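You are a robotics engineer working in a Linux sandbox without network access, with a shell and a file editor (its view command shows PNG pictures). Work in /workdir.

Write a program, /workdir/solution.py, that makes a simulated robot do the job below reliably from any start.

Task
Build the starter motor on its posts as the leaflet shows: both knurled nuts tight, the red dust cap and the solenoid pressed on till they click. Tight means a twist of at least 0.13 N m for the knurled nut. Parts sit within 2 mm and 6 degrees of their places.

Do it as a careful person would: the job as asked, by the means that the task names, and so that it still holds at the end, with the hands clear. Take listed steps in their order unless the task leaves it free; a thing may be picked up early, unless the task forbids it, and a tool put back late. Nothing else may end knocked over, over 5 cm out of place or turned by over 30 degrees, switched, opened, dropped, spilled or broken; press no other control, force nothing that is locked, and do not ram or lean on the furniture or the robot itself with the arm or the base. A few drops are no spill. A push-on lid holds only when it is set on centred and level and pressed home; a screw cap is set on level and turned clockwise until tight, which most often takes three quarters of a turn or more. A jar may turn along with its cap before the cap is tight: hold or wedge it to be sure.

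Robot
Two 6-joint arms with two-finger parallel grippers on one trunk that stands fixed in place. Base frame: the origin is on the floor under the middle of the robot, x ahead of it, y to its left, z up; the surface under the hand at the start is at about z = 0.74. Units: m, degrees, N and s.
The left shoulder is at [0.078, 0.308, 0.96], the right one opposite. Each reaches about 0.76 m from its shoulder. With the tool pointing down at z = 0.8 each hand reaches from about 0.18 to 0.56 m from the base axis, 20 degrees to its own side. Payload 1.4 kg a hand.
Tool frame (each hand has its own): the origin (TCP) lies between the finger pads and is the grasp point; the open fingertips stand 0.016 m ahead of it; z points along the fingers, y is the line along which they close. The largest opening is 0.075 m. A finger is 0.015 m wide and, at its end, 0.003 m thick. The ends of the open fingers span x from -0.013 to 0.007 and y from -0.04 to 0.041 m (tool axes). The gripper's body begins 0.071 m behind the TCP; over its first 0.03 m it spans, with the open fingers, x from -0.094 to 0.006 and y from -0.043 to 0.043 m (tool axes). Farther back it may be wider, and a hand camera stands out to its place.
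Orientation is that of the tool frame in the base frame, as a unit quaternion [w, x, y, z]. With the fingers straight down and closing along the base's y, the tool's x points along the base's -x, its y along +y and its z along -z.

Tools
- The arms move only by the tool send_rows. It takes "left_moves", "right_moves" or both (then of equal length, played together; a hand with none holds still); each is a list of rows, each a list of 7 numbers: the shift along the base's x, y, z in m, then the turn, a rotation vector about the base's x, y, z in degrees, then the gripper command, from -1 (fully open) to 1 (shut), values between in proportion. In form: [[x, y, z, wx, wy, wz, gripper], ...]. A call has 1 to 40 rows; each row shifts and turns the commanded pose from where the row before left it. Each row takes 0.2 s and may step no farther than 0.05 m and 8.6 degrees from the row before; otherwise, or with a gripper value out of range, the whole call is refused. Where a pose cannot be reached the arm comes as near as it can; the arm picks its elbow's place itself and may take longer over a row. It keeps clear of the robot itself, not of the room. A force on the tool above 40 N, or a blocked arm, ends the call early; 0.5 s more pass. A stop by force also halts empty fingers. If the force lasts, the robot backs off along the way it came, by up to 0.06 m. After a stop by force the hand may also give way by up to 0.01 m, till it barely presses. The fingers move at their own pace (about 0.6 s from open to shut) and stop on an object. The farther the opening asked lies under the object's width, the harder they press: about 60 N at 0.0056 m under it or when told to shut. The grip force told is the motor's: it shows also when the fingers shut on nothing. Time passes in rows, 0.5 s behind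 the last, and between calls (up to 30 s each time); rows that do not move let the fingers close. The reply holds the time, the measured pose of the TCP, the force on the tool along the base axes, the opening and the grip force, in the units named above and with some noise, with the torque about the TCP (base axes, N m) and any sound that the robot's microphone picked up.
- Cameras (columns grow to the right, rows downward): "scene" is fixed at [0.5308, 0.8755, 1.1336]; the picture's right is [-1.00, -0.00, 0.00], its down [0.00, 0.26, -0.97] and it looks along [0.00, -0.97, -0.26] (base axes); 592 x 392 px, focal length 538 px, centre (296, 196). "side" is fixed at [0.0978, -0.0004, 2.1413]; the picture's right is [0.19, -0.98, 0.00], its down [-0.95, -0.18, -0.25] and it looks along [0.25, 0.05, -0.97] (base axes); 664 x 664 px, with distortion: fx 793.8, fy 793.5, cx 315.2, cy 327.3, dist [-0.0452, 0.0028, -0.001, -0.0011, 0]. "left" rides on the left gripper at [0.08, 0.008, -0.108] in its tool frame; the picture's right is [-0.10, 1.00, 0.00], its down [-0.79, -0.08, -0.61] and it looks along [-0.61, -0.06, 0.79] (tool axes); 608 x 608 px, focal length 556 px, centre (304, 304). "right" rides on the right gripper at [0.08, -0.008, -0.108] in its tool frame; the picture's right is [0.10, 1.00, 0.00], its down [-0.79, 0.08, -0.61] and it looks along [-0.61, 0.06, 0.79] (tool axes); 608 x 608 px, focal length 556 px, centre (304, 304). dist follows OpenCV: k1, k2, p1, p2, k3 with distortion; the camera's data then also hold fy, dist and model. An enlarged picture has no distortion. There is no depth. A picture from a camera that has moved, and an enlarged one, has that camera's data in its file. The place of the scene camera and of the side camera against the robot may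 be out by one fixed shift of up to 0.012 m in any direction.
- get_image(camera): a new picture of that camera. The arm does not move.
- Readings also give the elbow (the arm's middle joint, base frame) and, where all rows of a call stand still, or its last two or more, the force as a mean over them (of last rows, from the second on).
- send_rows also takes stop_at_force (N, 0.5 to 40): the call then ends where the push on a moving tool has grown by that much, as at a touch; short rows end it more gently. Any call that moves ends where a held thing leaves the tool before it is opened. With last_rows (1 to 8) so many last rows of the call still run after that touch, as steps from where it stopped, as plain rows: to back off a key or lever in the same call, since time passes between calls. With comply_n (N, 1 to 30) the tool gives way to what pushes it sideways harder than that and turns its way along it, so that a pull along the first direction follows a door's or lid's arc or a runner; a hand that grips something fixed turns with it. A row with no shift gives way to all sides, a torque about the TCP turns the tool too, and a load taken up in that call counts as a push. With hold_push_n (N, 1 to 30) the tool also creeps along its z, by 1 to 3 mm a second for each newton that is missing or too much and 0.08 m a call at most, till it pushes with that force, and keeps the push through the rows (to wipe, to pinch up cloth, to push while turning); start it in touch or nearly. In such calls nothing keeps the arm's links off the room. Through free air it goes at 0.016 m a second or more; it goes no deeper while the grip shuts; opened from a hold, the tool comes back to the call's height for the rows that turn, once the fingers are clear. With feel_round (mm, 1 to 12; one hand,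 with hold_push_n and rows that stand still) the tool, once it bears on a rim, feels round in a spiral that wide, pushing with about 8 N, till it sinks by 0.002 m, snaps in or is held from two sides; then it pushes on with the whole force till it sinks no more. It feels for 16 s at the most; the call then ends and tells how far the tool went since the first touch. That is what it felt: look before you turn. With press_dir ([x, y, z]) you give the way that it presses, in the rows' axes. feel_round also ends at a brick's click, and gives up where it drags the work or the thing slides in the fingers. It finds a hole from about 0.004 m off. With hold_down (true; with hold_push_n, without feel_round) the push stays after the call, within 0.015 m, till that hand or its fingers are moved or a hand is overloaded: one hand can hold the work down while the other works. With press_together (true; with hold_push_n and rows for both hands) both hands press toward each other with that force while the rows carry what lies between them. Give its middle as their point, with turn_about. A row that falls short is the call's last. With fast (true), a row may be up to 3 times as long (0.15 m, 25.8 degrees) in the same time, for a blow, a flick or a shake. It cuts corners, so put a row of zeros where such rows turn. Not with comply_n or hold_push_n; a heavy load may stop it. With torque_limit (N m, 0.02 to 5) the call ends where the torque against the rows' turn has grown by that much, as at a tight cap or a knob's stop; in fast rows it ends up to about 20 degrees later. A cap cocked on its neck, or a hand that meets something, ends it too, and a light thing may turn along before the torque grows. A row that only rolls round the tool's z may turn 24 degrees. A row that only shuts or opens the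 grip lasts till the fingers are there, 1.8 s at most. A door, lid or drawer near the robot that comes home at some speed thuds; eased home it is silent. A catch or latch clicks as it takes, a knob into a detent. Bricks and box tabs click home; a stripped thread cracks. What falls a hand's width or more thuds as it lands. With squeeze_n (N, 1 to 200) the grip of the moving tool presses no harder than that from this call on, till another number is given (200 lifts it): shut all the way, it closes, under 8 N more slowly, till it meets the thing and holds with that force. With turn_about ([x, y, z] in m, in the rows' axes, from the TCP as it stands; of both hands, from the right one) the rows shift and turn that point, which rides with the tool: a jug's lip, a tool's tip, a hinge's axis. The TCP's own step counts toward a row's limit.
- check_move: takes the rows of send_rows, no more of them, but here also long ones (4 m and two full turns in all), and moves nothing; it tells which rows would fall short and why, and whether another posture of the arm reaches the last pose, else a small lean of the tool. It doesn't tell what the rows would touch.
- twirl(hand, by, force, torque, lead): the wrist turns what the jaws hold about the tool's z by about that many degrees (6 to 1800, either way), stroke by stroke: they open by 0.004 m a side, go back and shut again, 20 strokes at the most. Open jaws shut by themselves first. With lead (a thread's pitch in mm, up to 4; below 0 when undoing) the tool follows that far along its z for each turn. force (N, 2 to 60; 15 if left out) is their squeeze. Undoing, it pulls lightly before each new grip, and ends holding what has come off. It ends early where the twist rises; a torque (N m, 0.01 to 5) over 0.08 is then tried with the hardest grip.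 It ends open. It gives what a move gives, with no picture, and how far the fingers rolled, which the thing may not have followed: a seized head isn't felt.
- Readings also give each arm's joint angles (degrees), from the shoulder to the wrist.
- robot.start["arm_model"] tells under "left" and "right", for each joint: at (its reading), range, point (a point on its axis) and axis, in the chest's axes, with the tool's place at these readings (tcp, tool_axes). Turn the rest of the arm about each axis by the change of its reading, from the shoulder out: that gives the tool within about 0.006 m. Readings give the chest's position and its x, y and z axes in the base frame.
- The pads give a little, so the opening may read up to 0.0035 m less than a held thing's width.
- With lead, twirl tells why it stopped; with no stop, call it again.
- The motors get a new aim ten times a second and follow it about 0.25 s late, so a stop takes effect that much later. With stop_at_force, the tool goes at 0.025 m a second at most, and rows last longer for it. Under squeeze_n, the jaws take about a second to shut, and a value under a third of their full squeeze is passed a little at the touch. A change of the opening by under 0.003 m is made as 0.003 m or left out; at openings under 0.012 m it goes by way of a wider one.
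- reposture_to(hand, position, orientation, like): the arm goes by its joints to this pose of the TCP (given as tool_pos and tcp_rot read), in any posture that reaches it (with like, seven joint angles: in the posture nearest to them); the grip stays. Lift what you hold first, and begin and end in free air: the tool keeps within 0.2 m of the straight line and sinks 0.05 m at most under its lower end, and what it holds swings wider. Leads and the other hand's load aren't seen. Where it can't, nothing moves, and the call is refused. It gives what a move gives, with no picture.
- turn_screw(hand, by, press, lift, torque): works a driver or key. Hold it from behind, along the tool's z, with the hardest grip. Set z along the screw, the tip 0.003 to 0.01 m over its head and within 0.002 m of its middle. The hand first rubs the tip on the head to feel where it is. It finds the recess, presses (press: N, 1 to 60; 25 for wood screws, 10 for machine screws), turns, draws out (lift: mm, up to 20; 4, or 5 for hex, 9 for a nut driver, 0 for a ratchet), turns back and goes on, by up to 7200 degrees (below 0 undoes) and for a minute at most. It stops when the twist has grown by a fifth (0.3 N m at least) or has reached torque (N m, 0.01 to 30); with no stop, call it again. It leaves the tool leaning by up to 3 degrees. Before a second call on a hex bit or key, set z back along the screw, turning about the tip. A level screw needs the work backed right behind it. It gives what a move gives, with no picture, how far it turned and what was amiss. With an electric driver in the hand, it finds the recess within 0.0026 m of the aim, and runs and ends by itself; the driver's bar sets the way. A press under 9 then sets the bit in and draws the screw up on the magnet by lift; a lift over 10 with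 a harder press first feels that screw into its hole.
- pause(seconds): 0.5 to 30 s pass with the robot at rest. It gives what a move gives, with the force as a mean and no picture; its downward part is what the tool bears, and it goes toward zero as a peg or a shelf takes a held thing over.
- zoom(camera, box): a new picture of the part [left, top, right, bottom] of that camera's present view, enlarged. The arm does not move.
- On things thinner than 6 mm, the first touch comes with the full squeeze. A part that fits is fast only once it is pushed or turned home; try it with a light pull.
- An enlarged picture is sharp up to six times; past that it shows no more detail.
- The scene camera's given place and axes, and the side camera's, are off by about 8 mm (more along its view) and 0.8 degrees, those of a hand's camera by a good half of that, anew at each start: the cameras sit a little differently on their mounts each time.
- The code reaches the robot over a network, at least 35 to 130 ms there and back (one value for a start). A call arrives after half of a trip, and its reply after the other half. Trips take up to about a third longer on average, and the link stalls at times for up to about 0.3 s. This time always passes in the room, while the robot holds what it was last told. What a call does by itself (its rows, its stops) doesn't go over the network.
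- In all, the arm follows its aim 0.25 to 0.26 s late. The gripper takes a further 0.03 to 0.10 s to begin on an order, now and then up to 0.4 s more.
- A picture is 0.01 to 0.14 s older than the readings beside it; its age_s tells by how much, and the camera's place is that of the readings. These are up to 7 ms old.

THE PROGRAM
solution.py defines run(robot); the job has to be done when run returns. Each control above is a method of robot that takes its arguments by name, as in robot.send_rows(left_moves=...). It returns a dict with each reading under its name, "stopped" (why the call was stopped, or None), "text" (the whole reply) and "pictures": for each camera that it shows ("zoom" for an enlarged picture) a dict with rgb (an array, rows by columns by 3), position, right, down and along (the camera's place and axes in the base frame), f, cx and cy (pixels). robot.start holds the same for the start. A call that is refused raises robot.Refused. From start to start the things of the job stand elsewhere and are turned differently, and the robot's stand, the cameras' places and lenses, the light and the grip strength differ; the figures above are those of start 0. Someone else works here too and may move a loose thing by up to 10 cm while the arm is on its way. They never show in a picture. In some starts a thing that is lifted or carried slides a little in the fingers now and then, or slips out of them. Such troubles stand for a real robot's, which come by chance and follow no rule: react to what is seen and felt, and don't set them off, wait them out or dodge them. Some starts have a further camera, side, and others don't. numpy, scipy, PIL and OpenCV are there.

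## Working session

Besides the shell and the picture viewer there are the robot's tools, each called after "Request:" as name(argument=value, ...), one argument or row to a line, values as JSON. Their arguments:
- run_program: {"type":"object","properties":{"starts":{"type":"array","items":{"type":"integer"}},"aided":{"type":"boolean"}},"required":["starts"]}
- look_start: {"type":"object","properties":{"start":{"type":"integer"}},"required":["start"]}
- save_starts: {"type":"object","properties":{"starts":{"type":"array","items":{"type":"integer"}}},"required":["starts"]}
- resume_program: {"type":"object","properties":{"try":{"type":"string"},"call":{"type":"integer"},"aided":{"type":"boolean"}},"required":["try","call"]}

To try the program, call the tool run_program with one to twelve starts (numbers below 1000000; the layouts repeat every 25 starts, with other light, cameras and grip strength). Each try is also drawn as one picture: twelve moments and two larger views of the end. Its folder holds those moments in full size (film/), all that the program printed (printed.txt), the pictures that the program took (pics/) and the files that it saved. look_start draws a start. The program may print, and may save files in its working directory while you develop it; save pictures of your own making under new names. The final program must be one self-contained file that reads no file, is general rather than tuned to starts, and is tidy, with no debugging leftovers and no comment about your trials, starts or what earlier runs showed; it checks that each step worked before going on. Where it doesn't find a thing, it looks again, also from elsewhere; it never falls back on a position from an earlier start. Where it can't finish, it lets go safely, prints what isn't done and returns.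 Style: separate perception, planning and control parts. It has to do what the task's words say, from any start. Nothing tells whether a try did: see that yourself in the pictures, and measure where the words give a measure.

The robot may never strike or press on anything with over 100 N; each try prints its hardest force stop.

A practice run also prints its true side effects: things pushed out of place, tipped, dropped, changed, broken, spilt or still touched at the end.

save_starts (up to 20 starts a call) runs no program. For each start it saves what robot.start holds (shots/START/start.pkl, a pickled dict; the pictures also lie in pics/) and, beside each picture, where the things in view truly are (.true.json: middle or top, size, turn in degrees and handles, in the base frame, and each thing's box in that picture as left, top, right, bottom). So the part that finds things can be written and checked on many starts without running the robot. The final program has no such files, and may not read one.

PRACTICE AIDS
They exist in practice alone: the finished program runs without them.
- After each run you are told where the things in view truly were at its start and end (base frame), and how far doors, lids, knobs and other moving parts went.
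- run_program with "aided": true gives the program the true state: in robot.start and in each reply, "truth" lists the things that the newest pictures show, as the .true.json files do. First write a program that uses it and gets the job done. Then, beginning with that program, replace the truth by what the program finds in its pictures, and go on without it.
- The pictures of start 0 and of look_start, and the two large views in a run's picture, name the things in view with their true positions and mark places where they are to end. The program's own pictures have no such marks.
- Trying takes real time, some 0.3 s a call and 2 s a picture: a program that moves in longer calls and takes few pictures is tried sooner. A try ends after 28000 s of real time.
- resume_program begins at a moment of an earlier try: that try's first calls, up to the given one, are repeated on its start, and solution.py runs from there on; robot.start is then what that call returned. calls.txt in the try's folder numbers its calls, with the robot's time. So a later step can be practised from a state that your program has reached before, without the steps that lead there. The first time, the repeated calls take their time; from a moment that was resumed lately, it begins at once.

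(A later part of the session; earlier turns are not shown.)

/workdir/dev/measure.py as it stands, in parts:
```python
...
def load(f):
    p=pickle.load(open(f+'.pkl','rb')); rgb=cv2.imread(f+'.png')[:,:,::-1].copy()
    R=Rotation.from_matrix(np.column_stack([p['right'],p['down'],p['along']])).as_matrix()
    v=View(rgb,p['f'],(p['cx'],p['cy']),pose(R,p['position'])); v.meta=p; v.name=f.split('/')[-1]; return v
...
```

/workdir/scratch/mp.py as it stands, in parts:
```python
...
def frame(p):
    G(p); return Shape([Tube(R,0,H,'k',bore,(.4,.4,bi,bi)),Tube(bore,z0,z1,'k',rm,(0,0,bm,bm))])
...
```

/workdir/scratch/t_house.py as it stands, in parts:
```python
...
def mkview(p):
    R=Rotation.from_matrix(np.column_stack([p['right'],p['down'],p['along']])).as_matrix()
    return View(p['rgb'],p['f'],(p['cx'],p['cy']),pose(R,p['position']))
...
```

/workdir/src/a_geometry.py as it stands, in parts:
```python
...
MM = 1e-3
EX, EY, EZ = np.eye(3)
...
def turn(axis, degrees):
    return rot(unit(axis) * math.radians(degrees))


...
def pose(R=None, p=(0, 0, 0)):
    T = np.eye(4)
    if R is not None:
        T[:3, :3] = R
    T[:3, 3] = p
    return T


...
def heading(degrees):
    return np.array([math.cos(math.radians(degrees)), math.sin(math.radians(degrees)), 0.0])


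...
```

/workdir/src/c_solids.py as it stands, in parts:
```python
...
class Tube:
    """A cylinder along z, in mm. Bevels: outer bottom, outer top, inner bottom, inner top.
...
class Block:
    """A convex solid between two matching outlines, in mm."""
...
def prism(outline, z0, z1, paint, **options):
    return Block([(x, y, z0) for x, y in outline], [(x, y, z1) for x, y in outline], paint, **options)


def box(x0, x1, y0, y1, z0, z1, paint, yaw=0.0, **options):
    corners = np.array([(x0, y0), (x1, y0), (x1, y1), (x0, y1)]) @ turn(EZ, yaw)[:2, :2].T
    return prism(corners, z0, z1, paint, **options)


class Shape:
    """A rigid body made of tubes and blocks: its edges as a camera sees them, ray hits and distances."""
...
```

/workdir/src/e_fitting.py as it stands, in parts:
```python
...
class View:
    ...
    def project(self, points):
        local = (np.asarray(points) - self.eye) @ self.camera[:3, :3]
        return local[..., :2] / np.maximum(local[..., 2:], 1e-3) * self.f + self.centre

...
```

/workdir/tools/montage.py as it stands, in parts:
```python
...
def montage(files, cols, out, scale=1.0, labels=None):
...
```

View /workdir/scratch/m1.png

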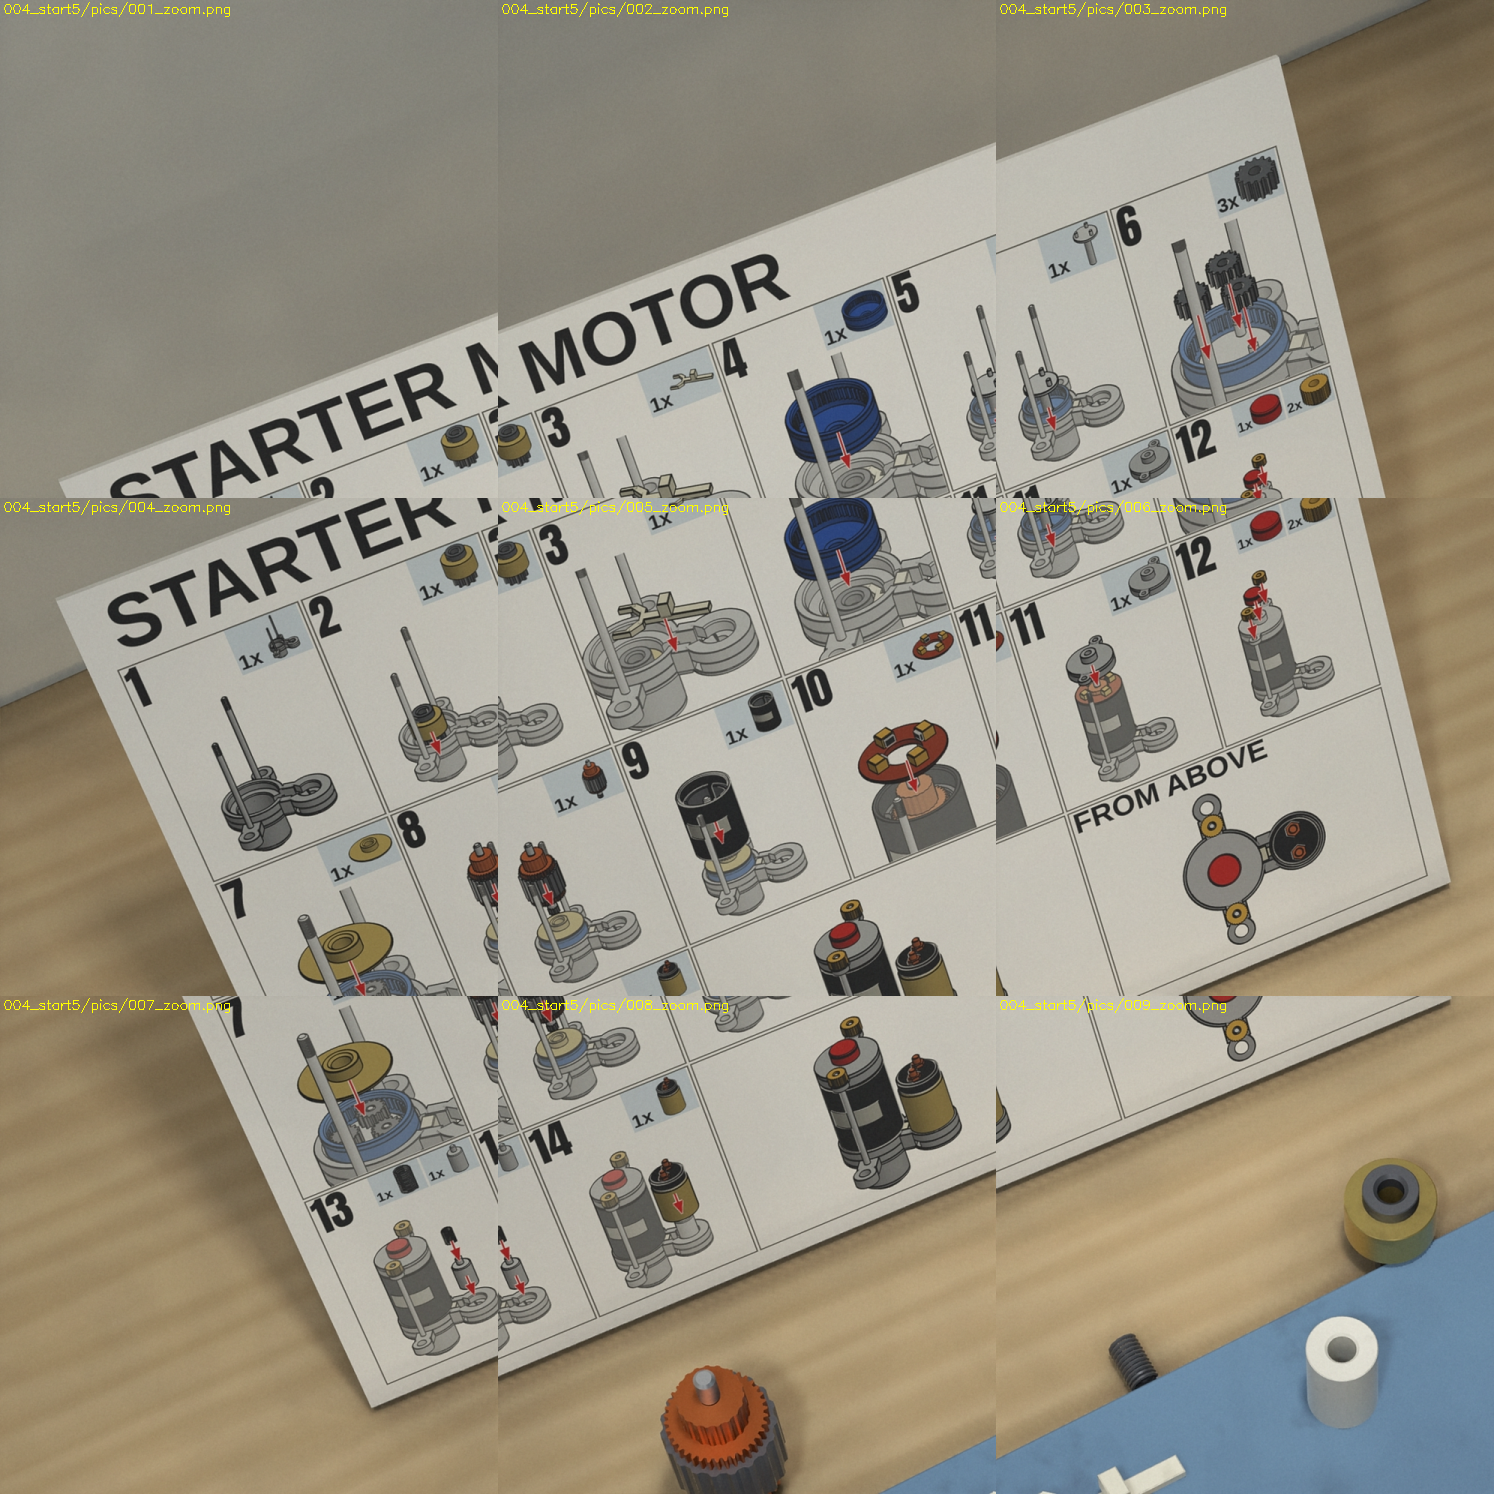

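```bash
cd /workdir && cat > src/d_parts.py <<'E'
from c_solids import *
from collections import namedtuple

BOARD_THICKNESS = 12 * MM
BOARD_HALF = np.array([0.15, 0.275])
STUD, SEAT, PIN_CIRCLE = 38.0, -58.0, 13.7
FULL_OPENING = 75 * MM
FINGER_SECTIONS = np.array([(16, 5.4, -5.45, 2.7), (5.5, 5.6, -14.9, 4.35), (-14.5, 7.4, -28.9, 6.55),
                            (-36, 7.4, -51.4, 15.6), (-51.5, 7.4, -77.4, 22), (-71, 7.4, -96, 25)])


def finger_shape(side):
    """A finger in the tool frame, its pad at y = 0. Each section gives z, front x, back x and thickness."""
    outlines = [[(front, 0, z), (front, side * thick, z), (back, side * thick, z), (back, 0, z)]
                for z, front, back, thick in FINGER_SECTIONS]
    return Shape([Block(a, b, "black") for a, b in zip(outlines, outlines[1:])])


FINGERS = {side: finger_shape(side) for side in (-1, 1)}
GRIPPER_BODY = Shape([box(-95, 7, -46, 46, -91, -70, "black"), box(-93, -73, -16, 16, -112, -91, "black"),
                      Tube(29, -195, -91, "black", at=(-44, 0))])
CAMERA_BODY = Shape([box(-20, 76, -12, 12, -131, -119, "black"),
                     Block(*([(x, y, z) for x, z in ((89, -105), (104, -120), (85, -139), (70, -124))]
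                             for y in (-22, 22)), "black")])


def gripper_bodies(tool, width):
    return [(FINGERS[side], tool @ pose(p=EY * side * width / 2)) for side in (-1, 1)] + [(GRIPPER_BODY, tool)]


def housing_shape():
    """The housing on its posts. Its frame is the bench frame: z up from the board along the motor's axis."""
    slot, seat_slot, seat = (-90, 27), (90, 45), (0, SEAT)
    solids = [Tube(32, 53, 63, "steel", 26.25, (0.4, 0.5, 0, 1.2), notch=slot),
              Tube(32, 43, 53, "steel", 19.75, (0.5, 0.4), notch=slot),
              Tube(26.25, 43, 54, "steel", 18.55, (0, 0, 0, 1.2), notch=slot),
              Tube(22.4, 7.6, 43, "steel", 18.55, (1,)), Tube(18.55, 7.6, 11, "steel", 5.5),
              Tube(23, 54, 63, "steel", 11.35, (0.4, 0.4, 0, 1.2), at=seat, notch=seat_slot),
              Tube(23, 43, 54, "steel", 5.6, (0.5, 0.4), at=seat, notch=seat_slot),
              Tube(9.9, 0, 43, "black", at=(0, -64))]
    for k in (-1, 1):
        post = (k * 53, 0)
        solids += [Tube(2.9, 54, 170, "steel", bevels=(0, 1), at=(k * STUD, 0)), Tube(9.9, 0, 43, "black", at=post),
                   Tube(10.95, 43, 54, "steel", 5.4, (0.4, 0.4), at=post),
                   Tube(5, 43, 56, "steel", bevels=(0, 1), at=post),
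                   box(k * 30, k * 46, -9.05, 9.05, 43, 54, "steel"), box(k * 6.6, k * 15.5, -41, -28, 43, 62.7, "steel")]
    return Shape(solids)


HOUSING = housing_shape()
HOLDER = Shape([Tube(13, 0, 40, "white", 5.3, (0, 0.4, 0, 0.5))])

# A place to grip: its width and extent along the part's axis (mm), where its middle lies in the tool's x and y
# (mm), and the turns about the part's axis at which it exists (None: all round).
Hold = namedtuple("Hold", "width z0 z1 at turns", defaults=((0, 0), None))


class Kind:
    """A kind of part. period is the turn after which it looks the same (0: any); flips: the same upside down."""

    def __init__(self, name, solids, holds, grams, period=0, flips=False, squeeze=40):
        self.name, self.shape, self.holds = name, Shape(solids), holds
        self.grams, self.period, self.flips, self.squeeze = grams, period, flips, squeeze
        self.height = self.shape.skin[:, 2].max()


def fork_solids():
    solids = [box(-12, 31.5, -4, 4, 0, 4.3, "white"), box(-0.25, 7.3, -6.1, 6.1, 4.3, 16, "white"),
              prism([(-11.8, 8.2), (-11.8, -8.2), (-15.7, -3.65), (-15.7, 3.65)], 0, 4.3, "white")]
    for k in (-1, 1):
        solids += [prism([(-31.5, k * 15.1), (-19.5, k * 15.1), (-22.7, k * 11.6), (-31.5, k * 11.6)], 0, 4.3, "white"),
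                   prism([(-19.5, k * 15.1), (-11.8, k * 8.2), (-15.7, k * 3.65), (-22.7, k * 11.6)], 0, 4.3, "white")]
    return solids


def walls(width, z0, z1, radius):
    return [Hold(width, z0, z1, (0, k * radius)) for k in (-1, 1)]


QUARTERS, THIRDS = (0, 90, 180, 270), (0, 120, 240)
PINION = Kind("pinion drive", [Tube(13, 0, 14, "dark", 5.3, rough=1.2), Tube(18, 14, 34, "brass", 5.3, (0.4, 0.4)),
                               Tube(11, 34, 42, "dark", 5.25, (0, 0.3, 0, 1.5))],
              [Hold(22, 34, 42), Hold(36, 14, 34)], 100)
FORK = Kind("shift fork", fork_solids(),
            [Hold(7.55, 4.3, 16, (0, -3.5), (90,)), Hold(7.55, 4.3, 16, (0, 3.5), (270,)),
             Hold(12.2, 4.3, 16, (-3.5, 0), (0,)), Hold(12.2, 4.3, 16, (3.5, 0), (180,))], 5, period=360)
RING = Kind("ring gear", [Tube(26, 0, 3.2, "blue", 5.3, (1.2, 0, 0, 1.5)), Tube(26, 3.2, 20, "blue", 22.2, (0, 0.4, 0, 1)),
                          Tube(22.2, 3.2, 16, "blue", 21.4, rough=0.5)], [Hold(52, 1.5, 20), *walls(3.8, 5, 20, 24.1)], 50)
CARRIER = Kind("planet carrier", [Tube(5, 0, 56, "steel", bevels=(1,)), Tube(18.7, 56, 59, "steel", bevels=(0.3, 0.3))]
               + [Tube(2.2, 59, 67, "steel", bevels=(0, 0.6), at=heading(a)[:2] * PIN_CIRCLE) for a in THIRDS],
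               [Hold(37.4, 56, 59), Hold(10, 1, 56)], 50, period=120)
PLANET = Kind("planet gear", [Tube(7.9, 0, 8, "dark", 2.5, rough=0.6)], [Hold(16, 0, 8)], 10, flips=True, squeeze=25)
COVER = Kind("gear cover plate", [Tube(22, 0, 3, "brass", 5.5, (1,)), Tube(26, 3, 5, "brass", 5.5, (0.3, 0.3)),
                                  Tube(10, 5, 13, "brass", 5.5, (0, 0.3, 0, 1.5))], [Hold(20, 5, 13)], 40)
ARMATURE = Kind("armature", [Tube(5.3, 0, 9, "dark", rough=0.5), Tube(5, 9, 24.5, "steel"),
                             Tube(18.7, 24.5, 32, "copper", rough=0.5), Tube(21.2, 32, 64, "dark", rough=0.4),
                             Tube(18.7, 64, 71, "copper", rough=0.5), Tube(12.3, 71, 87, "copper", rough=0.3),
                             Tube(4, 87, 102, "steel", bevels=(0, 1.2))],
                [Hold(24.6, 71, 87), Hold(42.4, 32, 64), Hold(8, 87, 101)], 200)
FRAME = Kind("field frame", [Tube(30, 0, 80, "black", 26.36, (0.4, 0.4, 1.2, 1.2)),
                             Tube(26.36, 14, 66, "black", 22.2, (0, 0, 1.2, 1.2))],
             [Hold(60, 0, 80), *walls(3.64, 66, 80, 28.2)], 200, squeeze=60)
BRUSH_PLATE = Kind("brush plate", [Tube(26, 0, 3, "brown", 13.2, (1,)), Tube(30, 3, 5.3, "brown", 13.2, (0.3, 0.3))]
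                   + [box(14.6, 23.6, -5, 5, 5.3, 14, "brass", yaw=a) for a in QUARTERS]
                   + [box(12.8, 14.6, -3.7, 3.7, 7.5, 13, "black", yaw=a) for a in QUARTERS],
                   [Hold(47.2, 5.3, 14, turns=QUARTERS), Hold(60, 3, 5.3)], 30, period=90)
BRACKET = Kind("end bracket", [Tube(30, 0, 10, "steel", 26.5, (0.4, 0.3)), Tube(30, 10, 14, "steel", 4.26, (0.3, 0.4)),
                               Tube(10, 14, 24, "steel", 4.26, (0, 0.4))]
               + [Tube(8, 9.5, 14, "steel", 3.4, (0.3, 0.3), at=(k * STUD, 0), notch=(90 + 90 * k, 40)) for k in (-1, 1)]
               + [box(k * 28, k * 33, -6.5, 6.5, 9.5, 14, "steel") for k in (-1, 1)],
               [Hold(20, 14, 24), Hold(60, 0, 14)], 60, period=180)
CAP = Kind("dust cap", [Tube(13, 0, 9.5, "red", 10, (0.3, 0.2)), Tube(13, 9.5, 12, "red", 0, (0.2, 1))],
           [Hold(26, 0, 11)], 5, squeeze=20)
NUT = Kind("knurled nut", [Tube(9, 0, 12, "brass", 3.3, rough=0.3)], [Hold(18, 0, 12)], 15, flips=True, squeeze=25)
PLUNGER = Kind("solenoid plunger", [Tube(11, 0, 34, "steel", bevels=(0.5, 1.3)), Tube(4, 34, 45, "steel", bevels=(0, 1.2))],
               [Hold(22, 0, 33), Hold(8, 34, 44)], 60)
SPRING = Kind("return spring", [Tube(6.3, 0, 22, "dark", 5, rough=0.3)], [Hold(12.6, 0, 22)], 5, flips=True, squeeze=15)
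SOLENOID = Kind("solenoid", [Tube(21, 0, 48, "brass", 11.3, (0.4, 0.4, 2)), Tube(20, 48, 62, "black", 0, (0, 1.8))]
                + [Tube(5, 62, 65, "copper", at=(k * 10, 0), rough=0.3) for k in (-1, 1)]
                + [Tube(3.3, 65, 73, "copper", at=(k * 10, 0)) for k in (-1, 1)], [Hold(42, 0, 48)], 150, squeeze=60)
KINDS = (PINION, FORK, RING, CARRIER, PLANET, COVER, ARMATURE, FRAME, BRUSH_PLATE, BRACKET, CAP, NUT, PLUNGER, SPRING,
         SOLENOID)

# A step of the leaflet. seat: x, y, z (mm) and turn of the part in the bench frame. gates: for each tight spot on
# the way down, the height of the part's foot there, the height on the part that meets it, and the play (mm).
# slide: how far above its seat the part is guided well enough to be let go.
Step = namedtuple("Step", "kind seat gates slide")
STEPS = [Step(PINION, (0, 0, 11, 0), [(40, 14, 1.5)], 22),
         Step(FORK, (0, -27.3, 45, -90), [(58.7, 4, 0.6), (53, 0, 0.6)], 6),
         Step(RING, (0, 0, 54, 0), [(63, 0, 1.5)], 4),
         Step(CARRIER, (0, 0, 1, 0), [(57.2, 0, 2.0)], 36),
         *[Step(PLANET, (*heading(a)[:2] * PIN_CIRCLE, 60, 0), [(74, 0, 1.2), (68, 0, 0.8)], 5) for a in THIRDS],
         Step(COVER, (0, 0, 71, 0), [(74, 0, 1.5)], 0),
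         Step(ARMATURE, (0, 0, 60, 0), [(84, 0, 1.5)], 4),
         Step(FRAME, (0, 0, 63, 0), [(170, 0, 4), (110, 14, 2.0), (76, 0, 1.3)], 4),
         Step(BRUSH_PLATE, (0, 0, 140, 45), [(147, 0, 0.9)], 0),
         Step(BRACKET, (0, 0, 145, 0), [(160.5, 9.5, 1.0)], 4),
         Step(CAP, (0, 0, 159, 0), [(169, 0, 1.0)], 0),
         *[Step(NUT, (k * STUD, 0, 159, 0), [(170, 0, 1.0)], 0) for k in (1, -1)],
         Step(PLUNGER, (0, SEAT, 54, 0), [(63, 0, 1.4)], 3),
         Step(SPRING, (0, SEAT, 88, 0), [(99, 0, 1.8)], 4),
         Step(SOLENOID, (0, SEAT, 63, 0), [(110, 0, 4), (88, 0, 2.5)], 0)]


def seat_pose(step):
    return pose(turn(EZ, step.seat[3]), np.array(step.seat[:3]) * MM)
E
python3 -c "
import sys; sys.path.insert(0,'src')
import time; t=time.time()
from d_parts import *
print(time.time()-t,len(HOUSING.skin),[(k.name,len(k.shape.skin)) for k in KINDS],len(FINGERS[1].skin),len(GRIPPER_BODY.skin),len(CAMERA_BODY.skin))"
```

```text
0.33637189865112305 5090 [('pinion drive', 738), ('shift fork', 268), ('ring gear', 1141), ('planet carrier', 443), ('planet gear', 115), ('gear cover plate', 731), ('armature', 1446), ('field frame', 3337), ('brush plate', 1031), ('end bracket', 1238), ('dust cap', 270), ('knurled nut', 156), ('solenoid plunger', 317), ('return spring', 144), ('solenoid', 1342)] 436 1978 216
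```

```bash
cd /workdir && python3 - <<'E'
import json,glob,pickle,numpy as np
for s in range(25):
    T={}
    for f in glob.glob(f'shots/{s}/pics/*.true.json'):
        for i,t in enumerate(json.load(open(f))['things']): T[(t['name'],tuple(t['centre']))]=t
    c=np.array([k[1] for k in T]); st=pickle.load(open(f'shots/{s}/start.pkl','rb'))
    print(s,len(T),c[c[:,0].argmin()],c[:,0].max(),np.round(st['pictures']['scene']['position'],2),np.round(st['chest position'],2), 'side' in st['pictures'])
E
```

```text
0 16 [0.322 0.226 0.75 ] 0.718 [0.53 0.88 1.13] [ 0.   -0.    0.96] True
1 16 [ 0.274 -0.272  0.762] 0.638 [0.18 0.81 1.17] [-0.   -0.    0.96] True
2 16 [0.278 0.207 0.756] 0.641 [0.86 0.71 1.26] [-0.    0.    0.96] True
3 16 [0.271 0.21  0.791] 0.653 [0.04 0.88 1.26] [ 0.   -0.    0.96] True
4 16 [0.262 0.194 0.748] 0.642 [-0.05  0.81  1.18] [-0.   -0.    0.96] True
5 16 [ 0.259 -0.098  0.744] 0.632 [0.01 0.85 1.08] [-0.   -0.    0.96] True
6 16 [0.271 0.32  0.786] 0.652 [0.11 0.87 1.11] [-0.   -0.    0.96] True
7 16 [ 0.219 -0.166  0.746] 0.579 [0.83 0.69 1.24] [ 0.   -0.    0.96] True
8 16 [ 0.263 -0.078  0.762] 0.641 [0.53 0.91 1.31] [0.   0.   0.96] True
9 16 [ 0.259 -0.168  0.744] 0.666 [0.6  0.78 1.2 ] [0.   0.   0.96] True
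10 16 [0.326 0.04  0.746] 0.706 [0.94 0.8  1.29] [-0.    0.    0.96] True
11 16 [0.277 0.045 0.744] 0.621 [0.13 0.73 1.21] [-0.    0.    0.96] True
12 16 [ 0.276 -0.086  0.744] 0.65 [0.35 0.86 1.22] [-0.    0.    0.96] True
13 16 [0.275 0.276 0.746] 0.65 [0.16 0.91 1.1 ] [ 0.   -0.    0.96] True
14 16 [ 0.275 -0.082  0.746] 0.638 [0.25 0.82 1.29] [-0.   -0.    0.96] True
15 16 [0.318 0.082 0.751] 0.705 [0.1  0.77 1.28] [-0.   -0.    0.96] True
16 16 [ 0.231 -0.209  0.762] 0.601 [0.16 0.94 1.17] [0.   0.   0.96] True
17 16 [0.225 0.207 0.746] 0.592 [0.78 0.83 1.13] [ 0.   -0.    0.96] True
18 16 [ 0.228 -0.086  0.744] 0.626 [0.11 0.82 1.13] [-0.    0.    0.96] True
19 16 [0.265 0.184 0.746] 0.643 [0.   0.74 1.12] [ 0.   -0.    0.96] True
20 16 [ 0.236 -0.043  0.762] 0.581 [0.09 0.92 1.09] [-0.   -0.    0.96] True
21 16 [ 0.217 -0.048  0.762] 0.585 [0.18 0.81 1.18] [0.   0.   0.96] True
22 16 [0.263 0.121 0.746] 0.656 [-0.05  0.85  1.09] [-0.    0.    0.96] True
23 16 [ 0.181 -0.062  0.751] 0.534 [0.03 0.85 1.13] [ 0.   -0.    0.96] True
24 16 [ 0.31  -0.064  0.744] 0.7 [0.6  0.84 1.27] [-0.    0.    0.96] True
```

```bash
cd /workdir && python3 - <<'E'
import sys; sys.path.insert(0,'scratch')
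from t_house import *
ims=[]
for s in (23,0,9,8):
    st=pickle.load(open(f'shots/{s}/start.pkl','rb')); v=mkview(st['pictures']['scene']); im=(255*(v.rgb[:,:,::-1]/255.)**.7).astype(np.uint8).copy()
    for x in (0.1,0.15):
        for z in (0.8,0.9):
            a,b=v.project(np.array([[x,-.5,z],[x,.5,z]])); cv2.line(im,tuple(a.astype(int).tolist()),tuple(b.astype(int).tolist()),(0,255,0) if x<.12 else (0,0,255),1)
    ims.append(im)
montage(ims,2,'scratch/m1.png')
E
```

```text
(no output)
```

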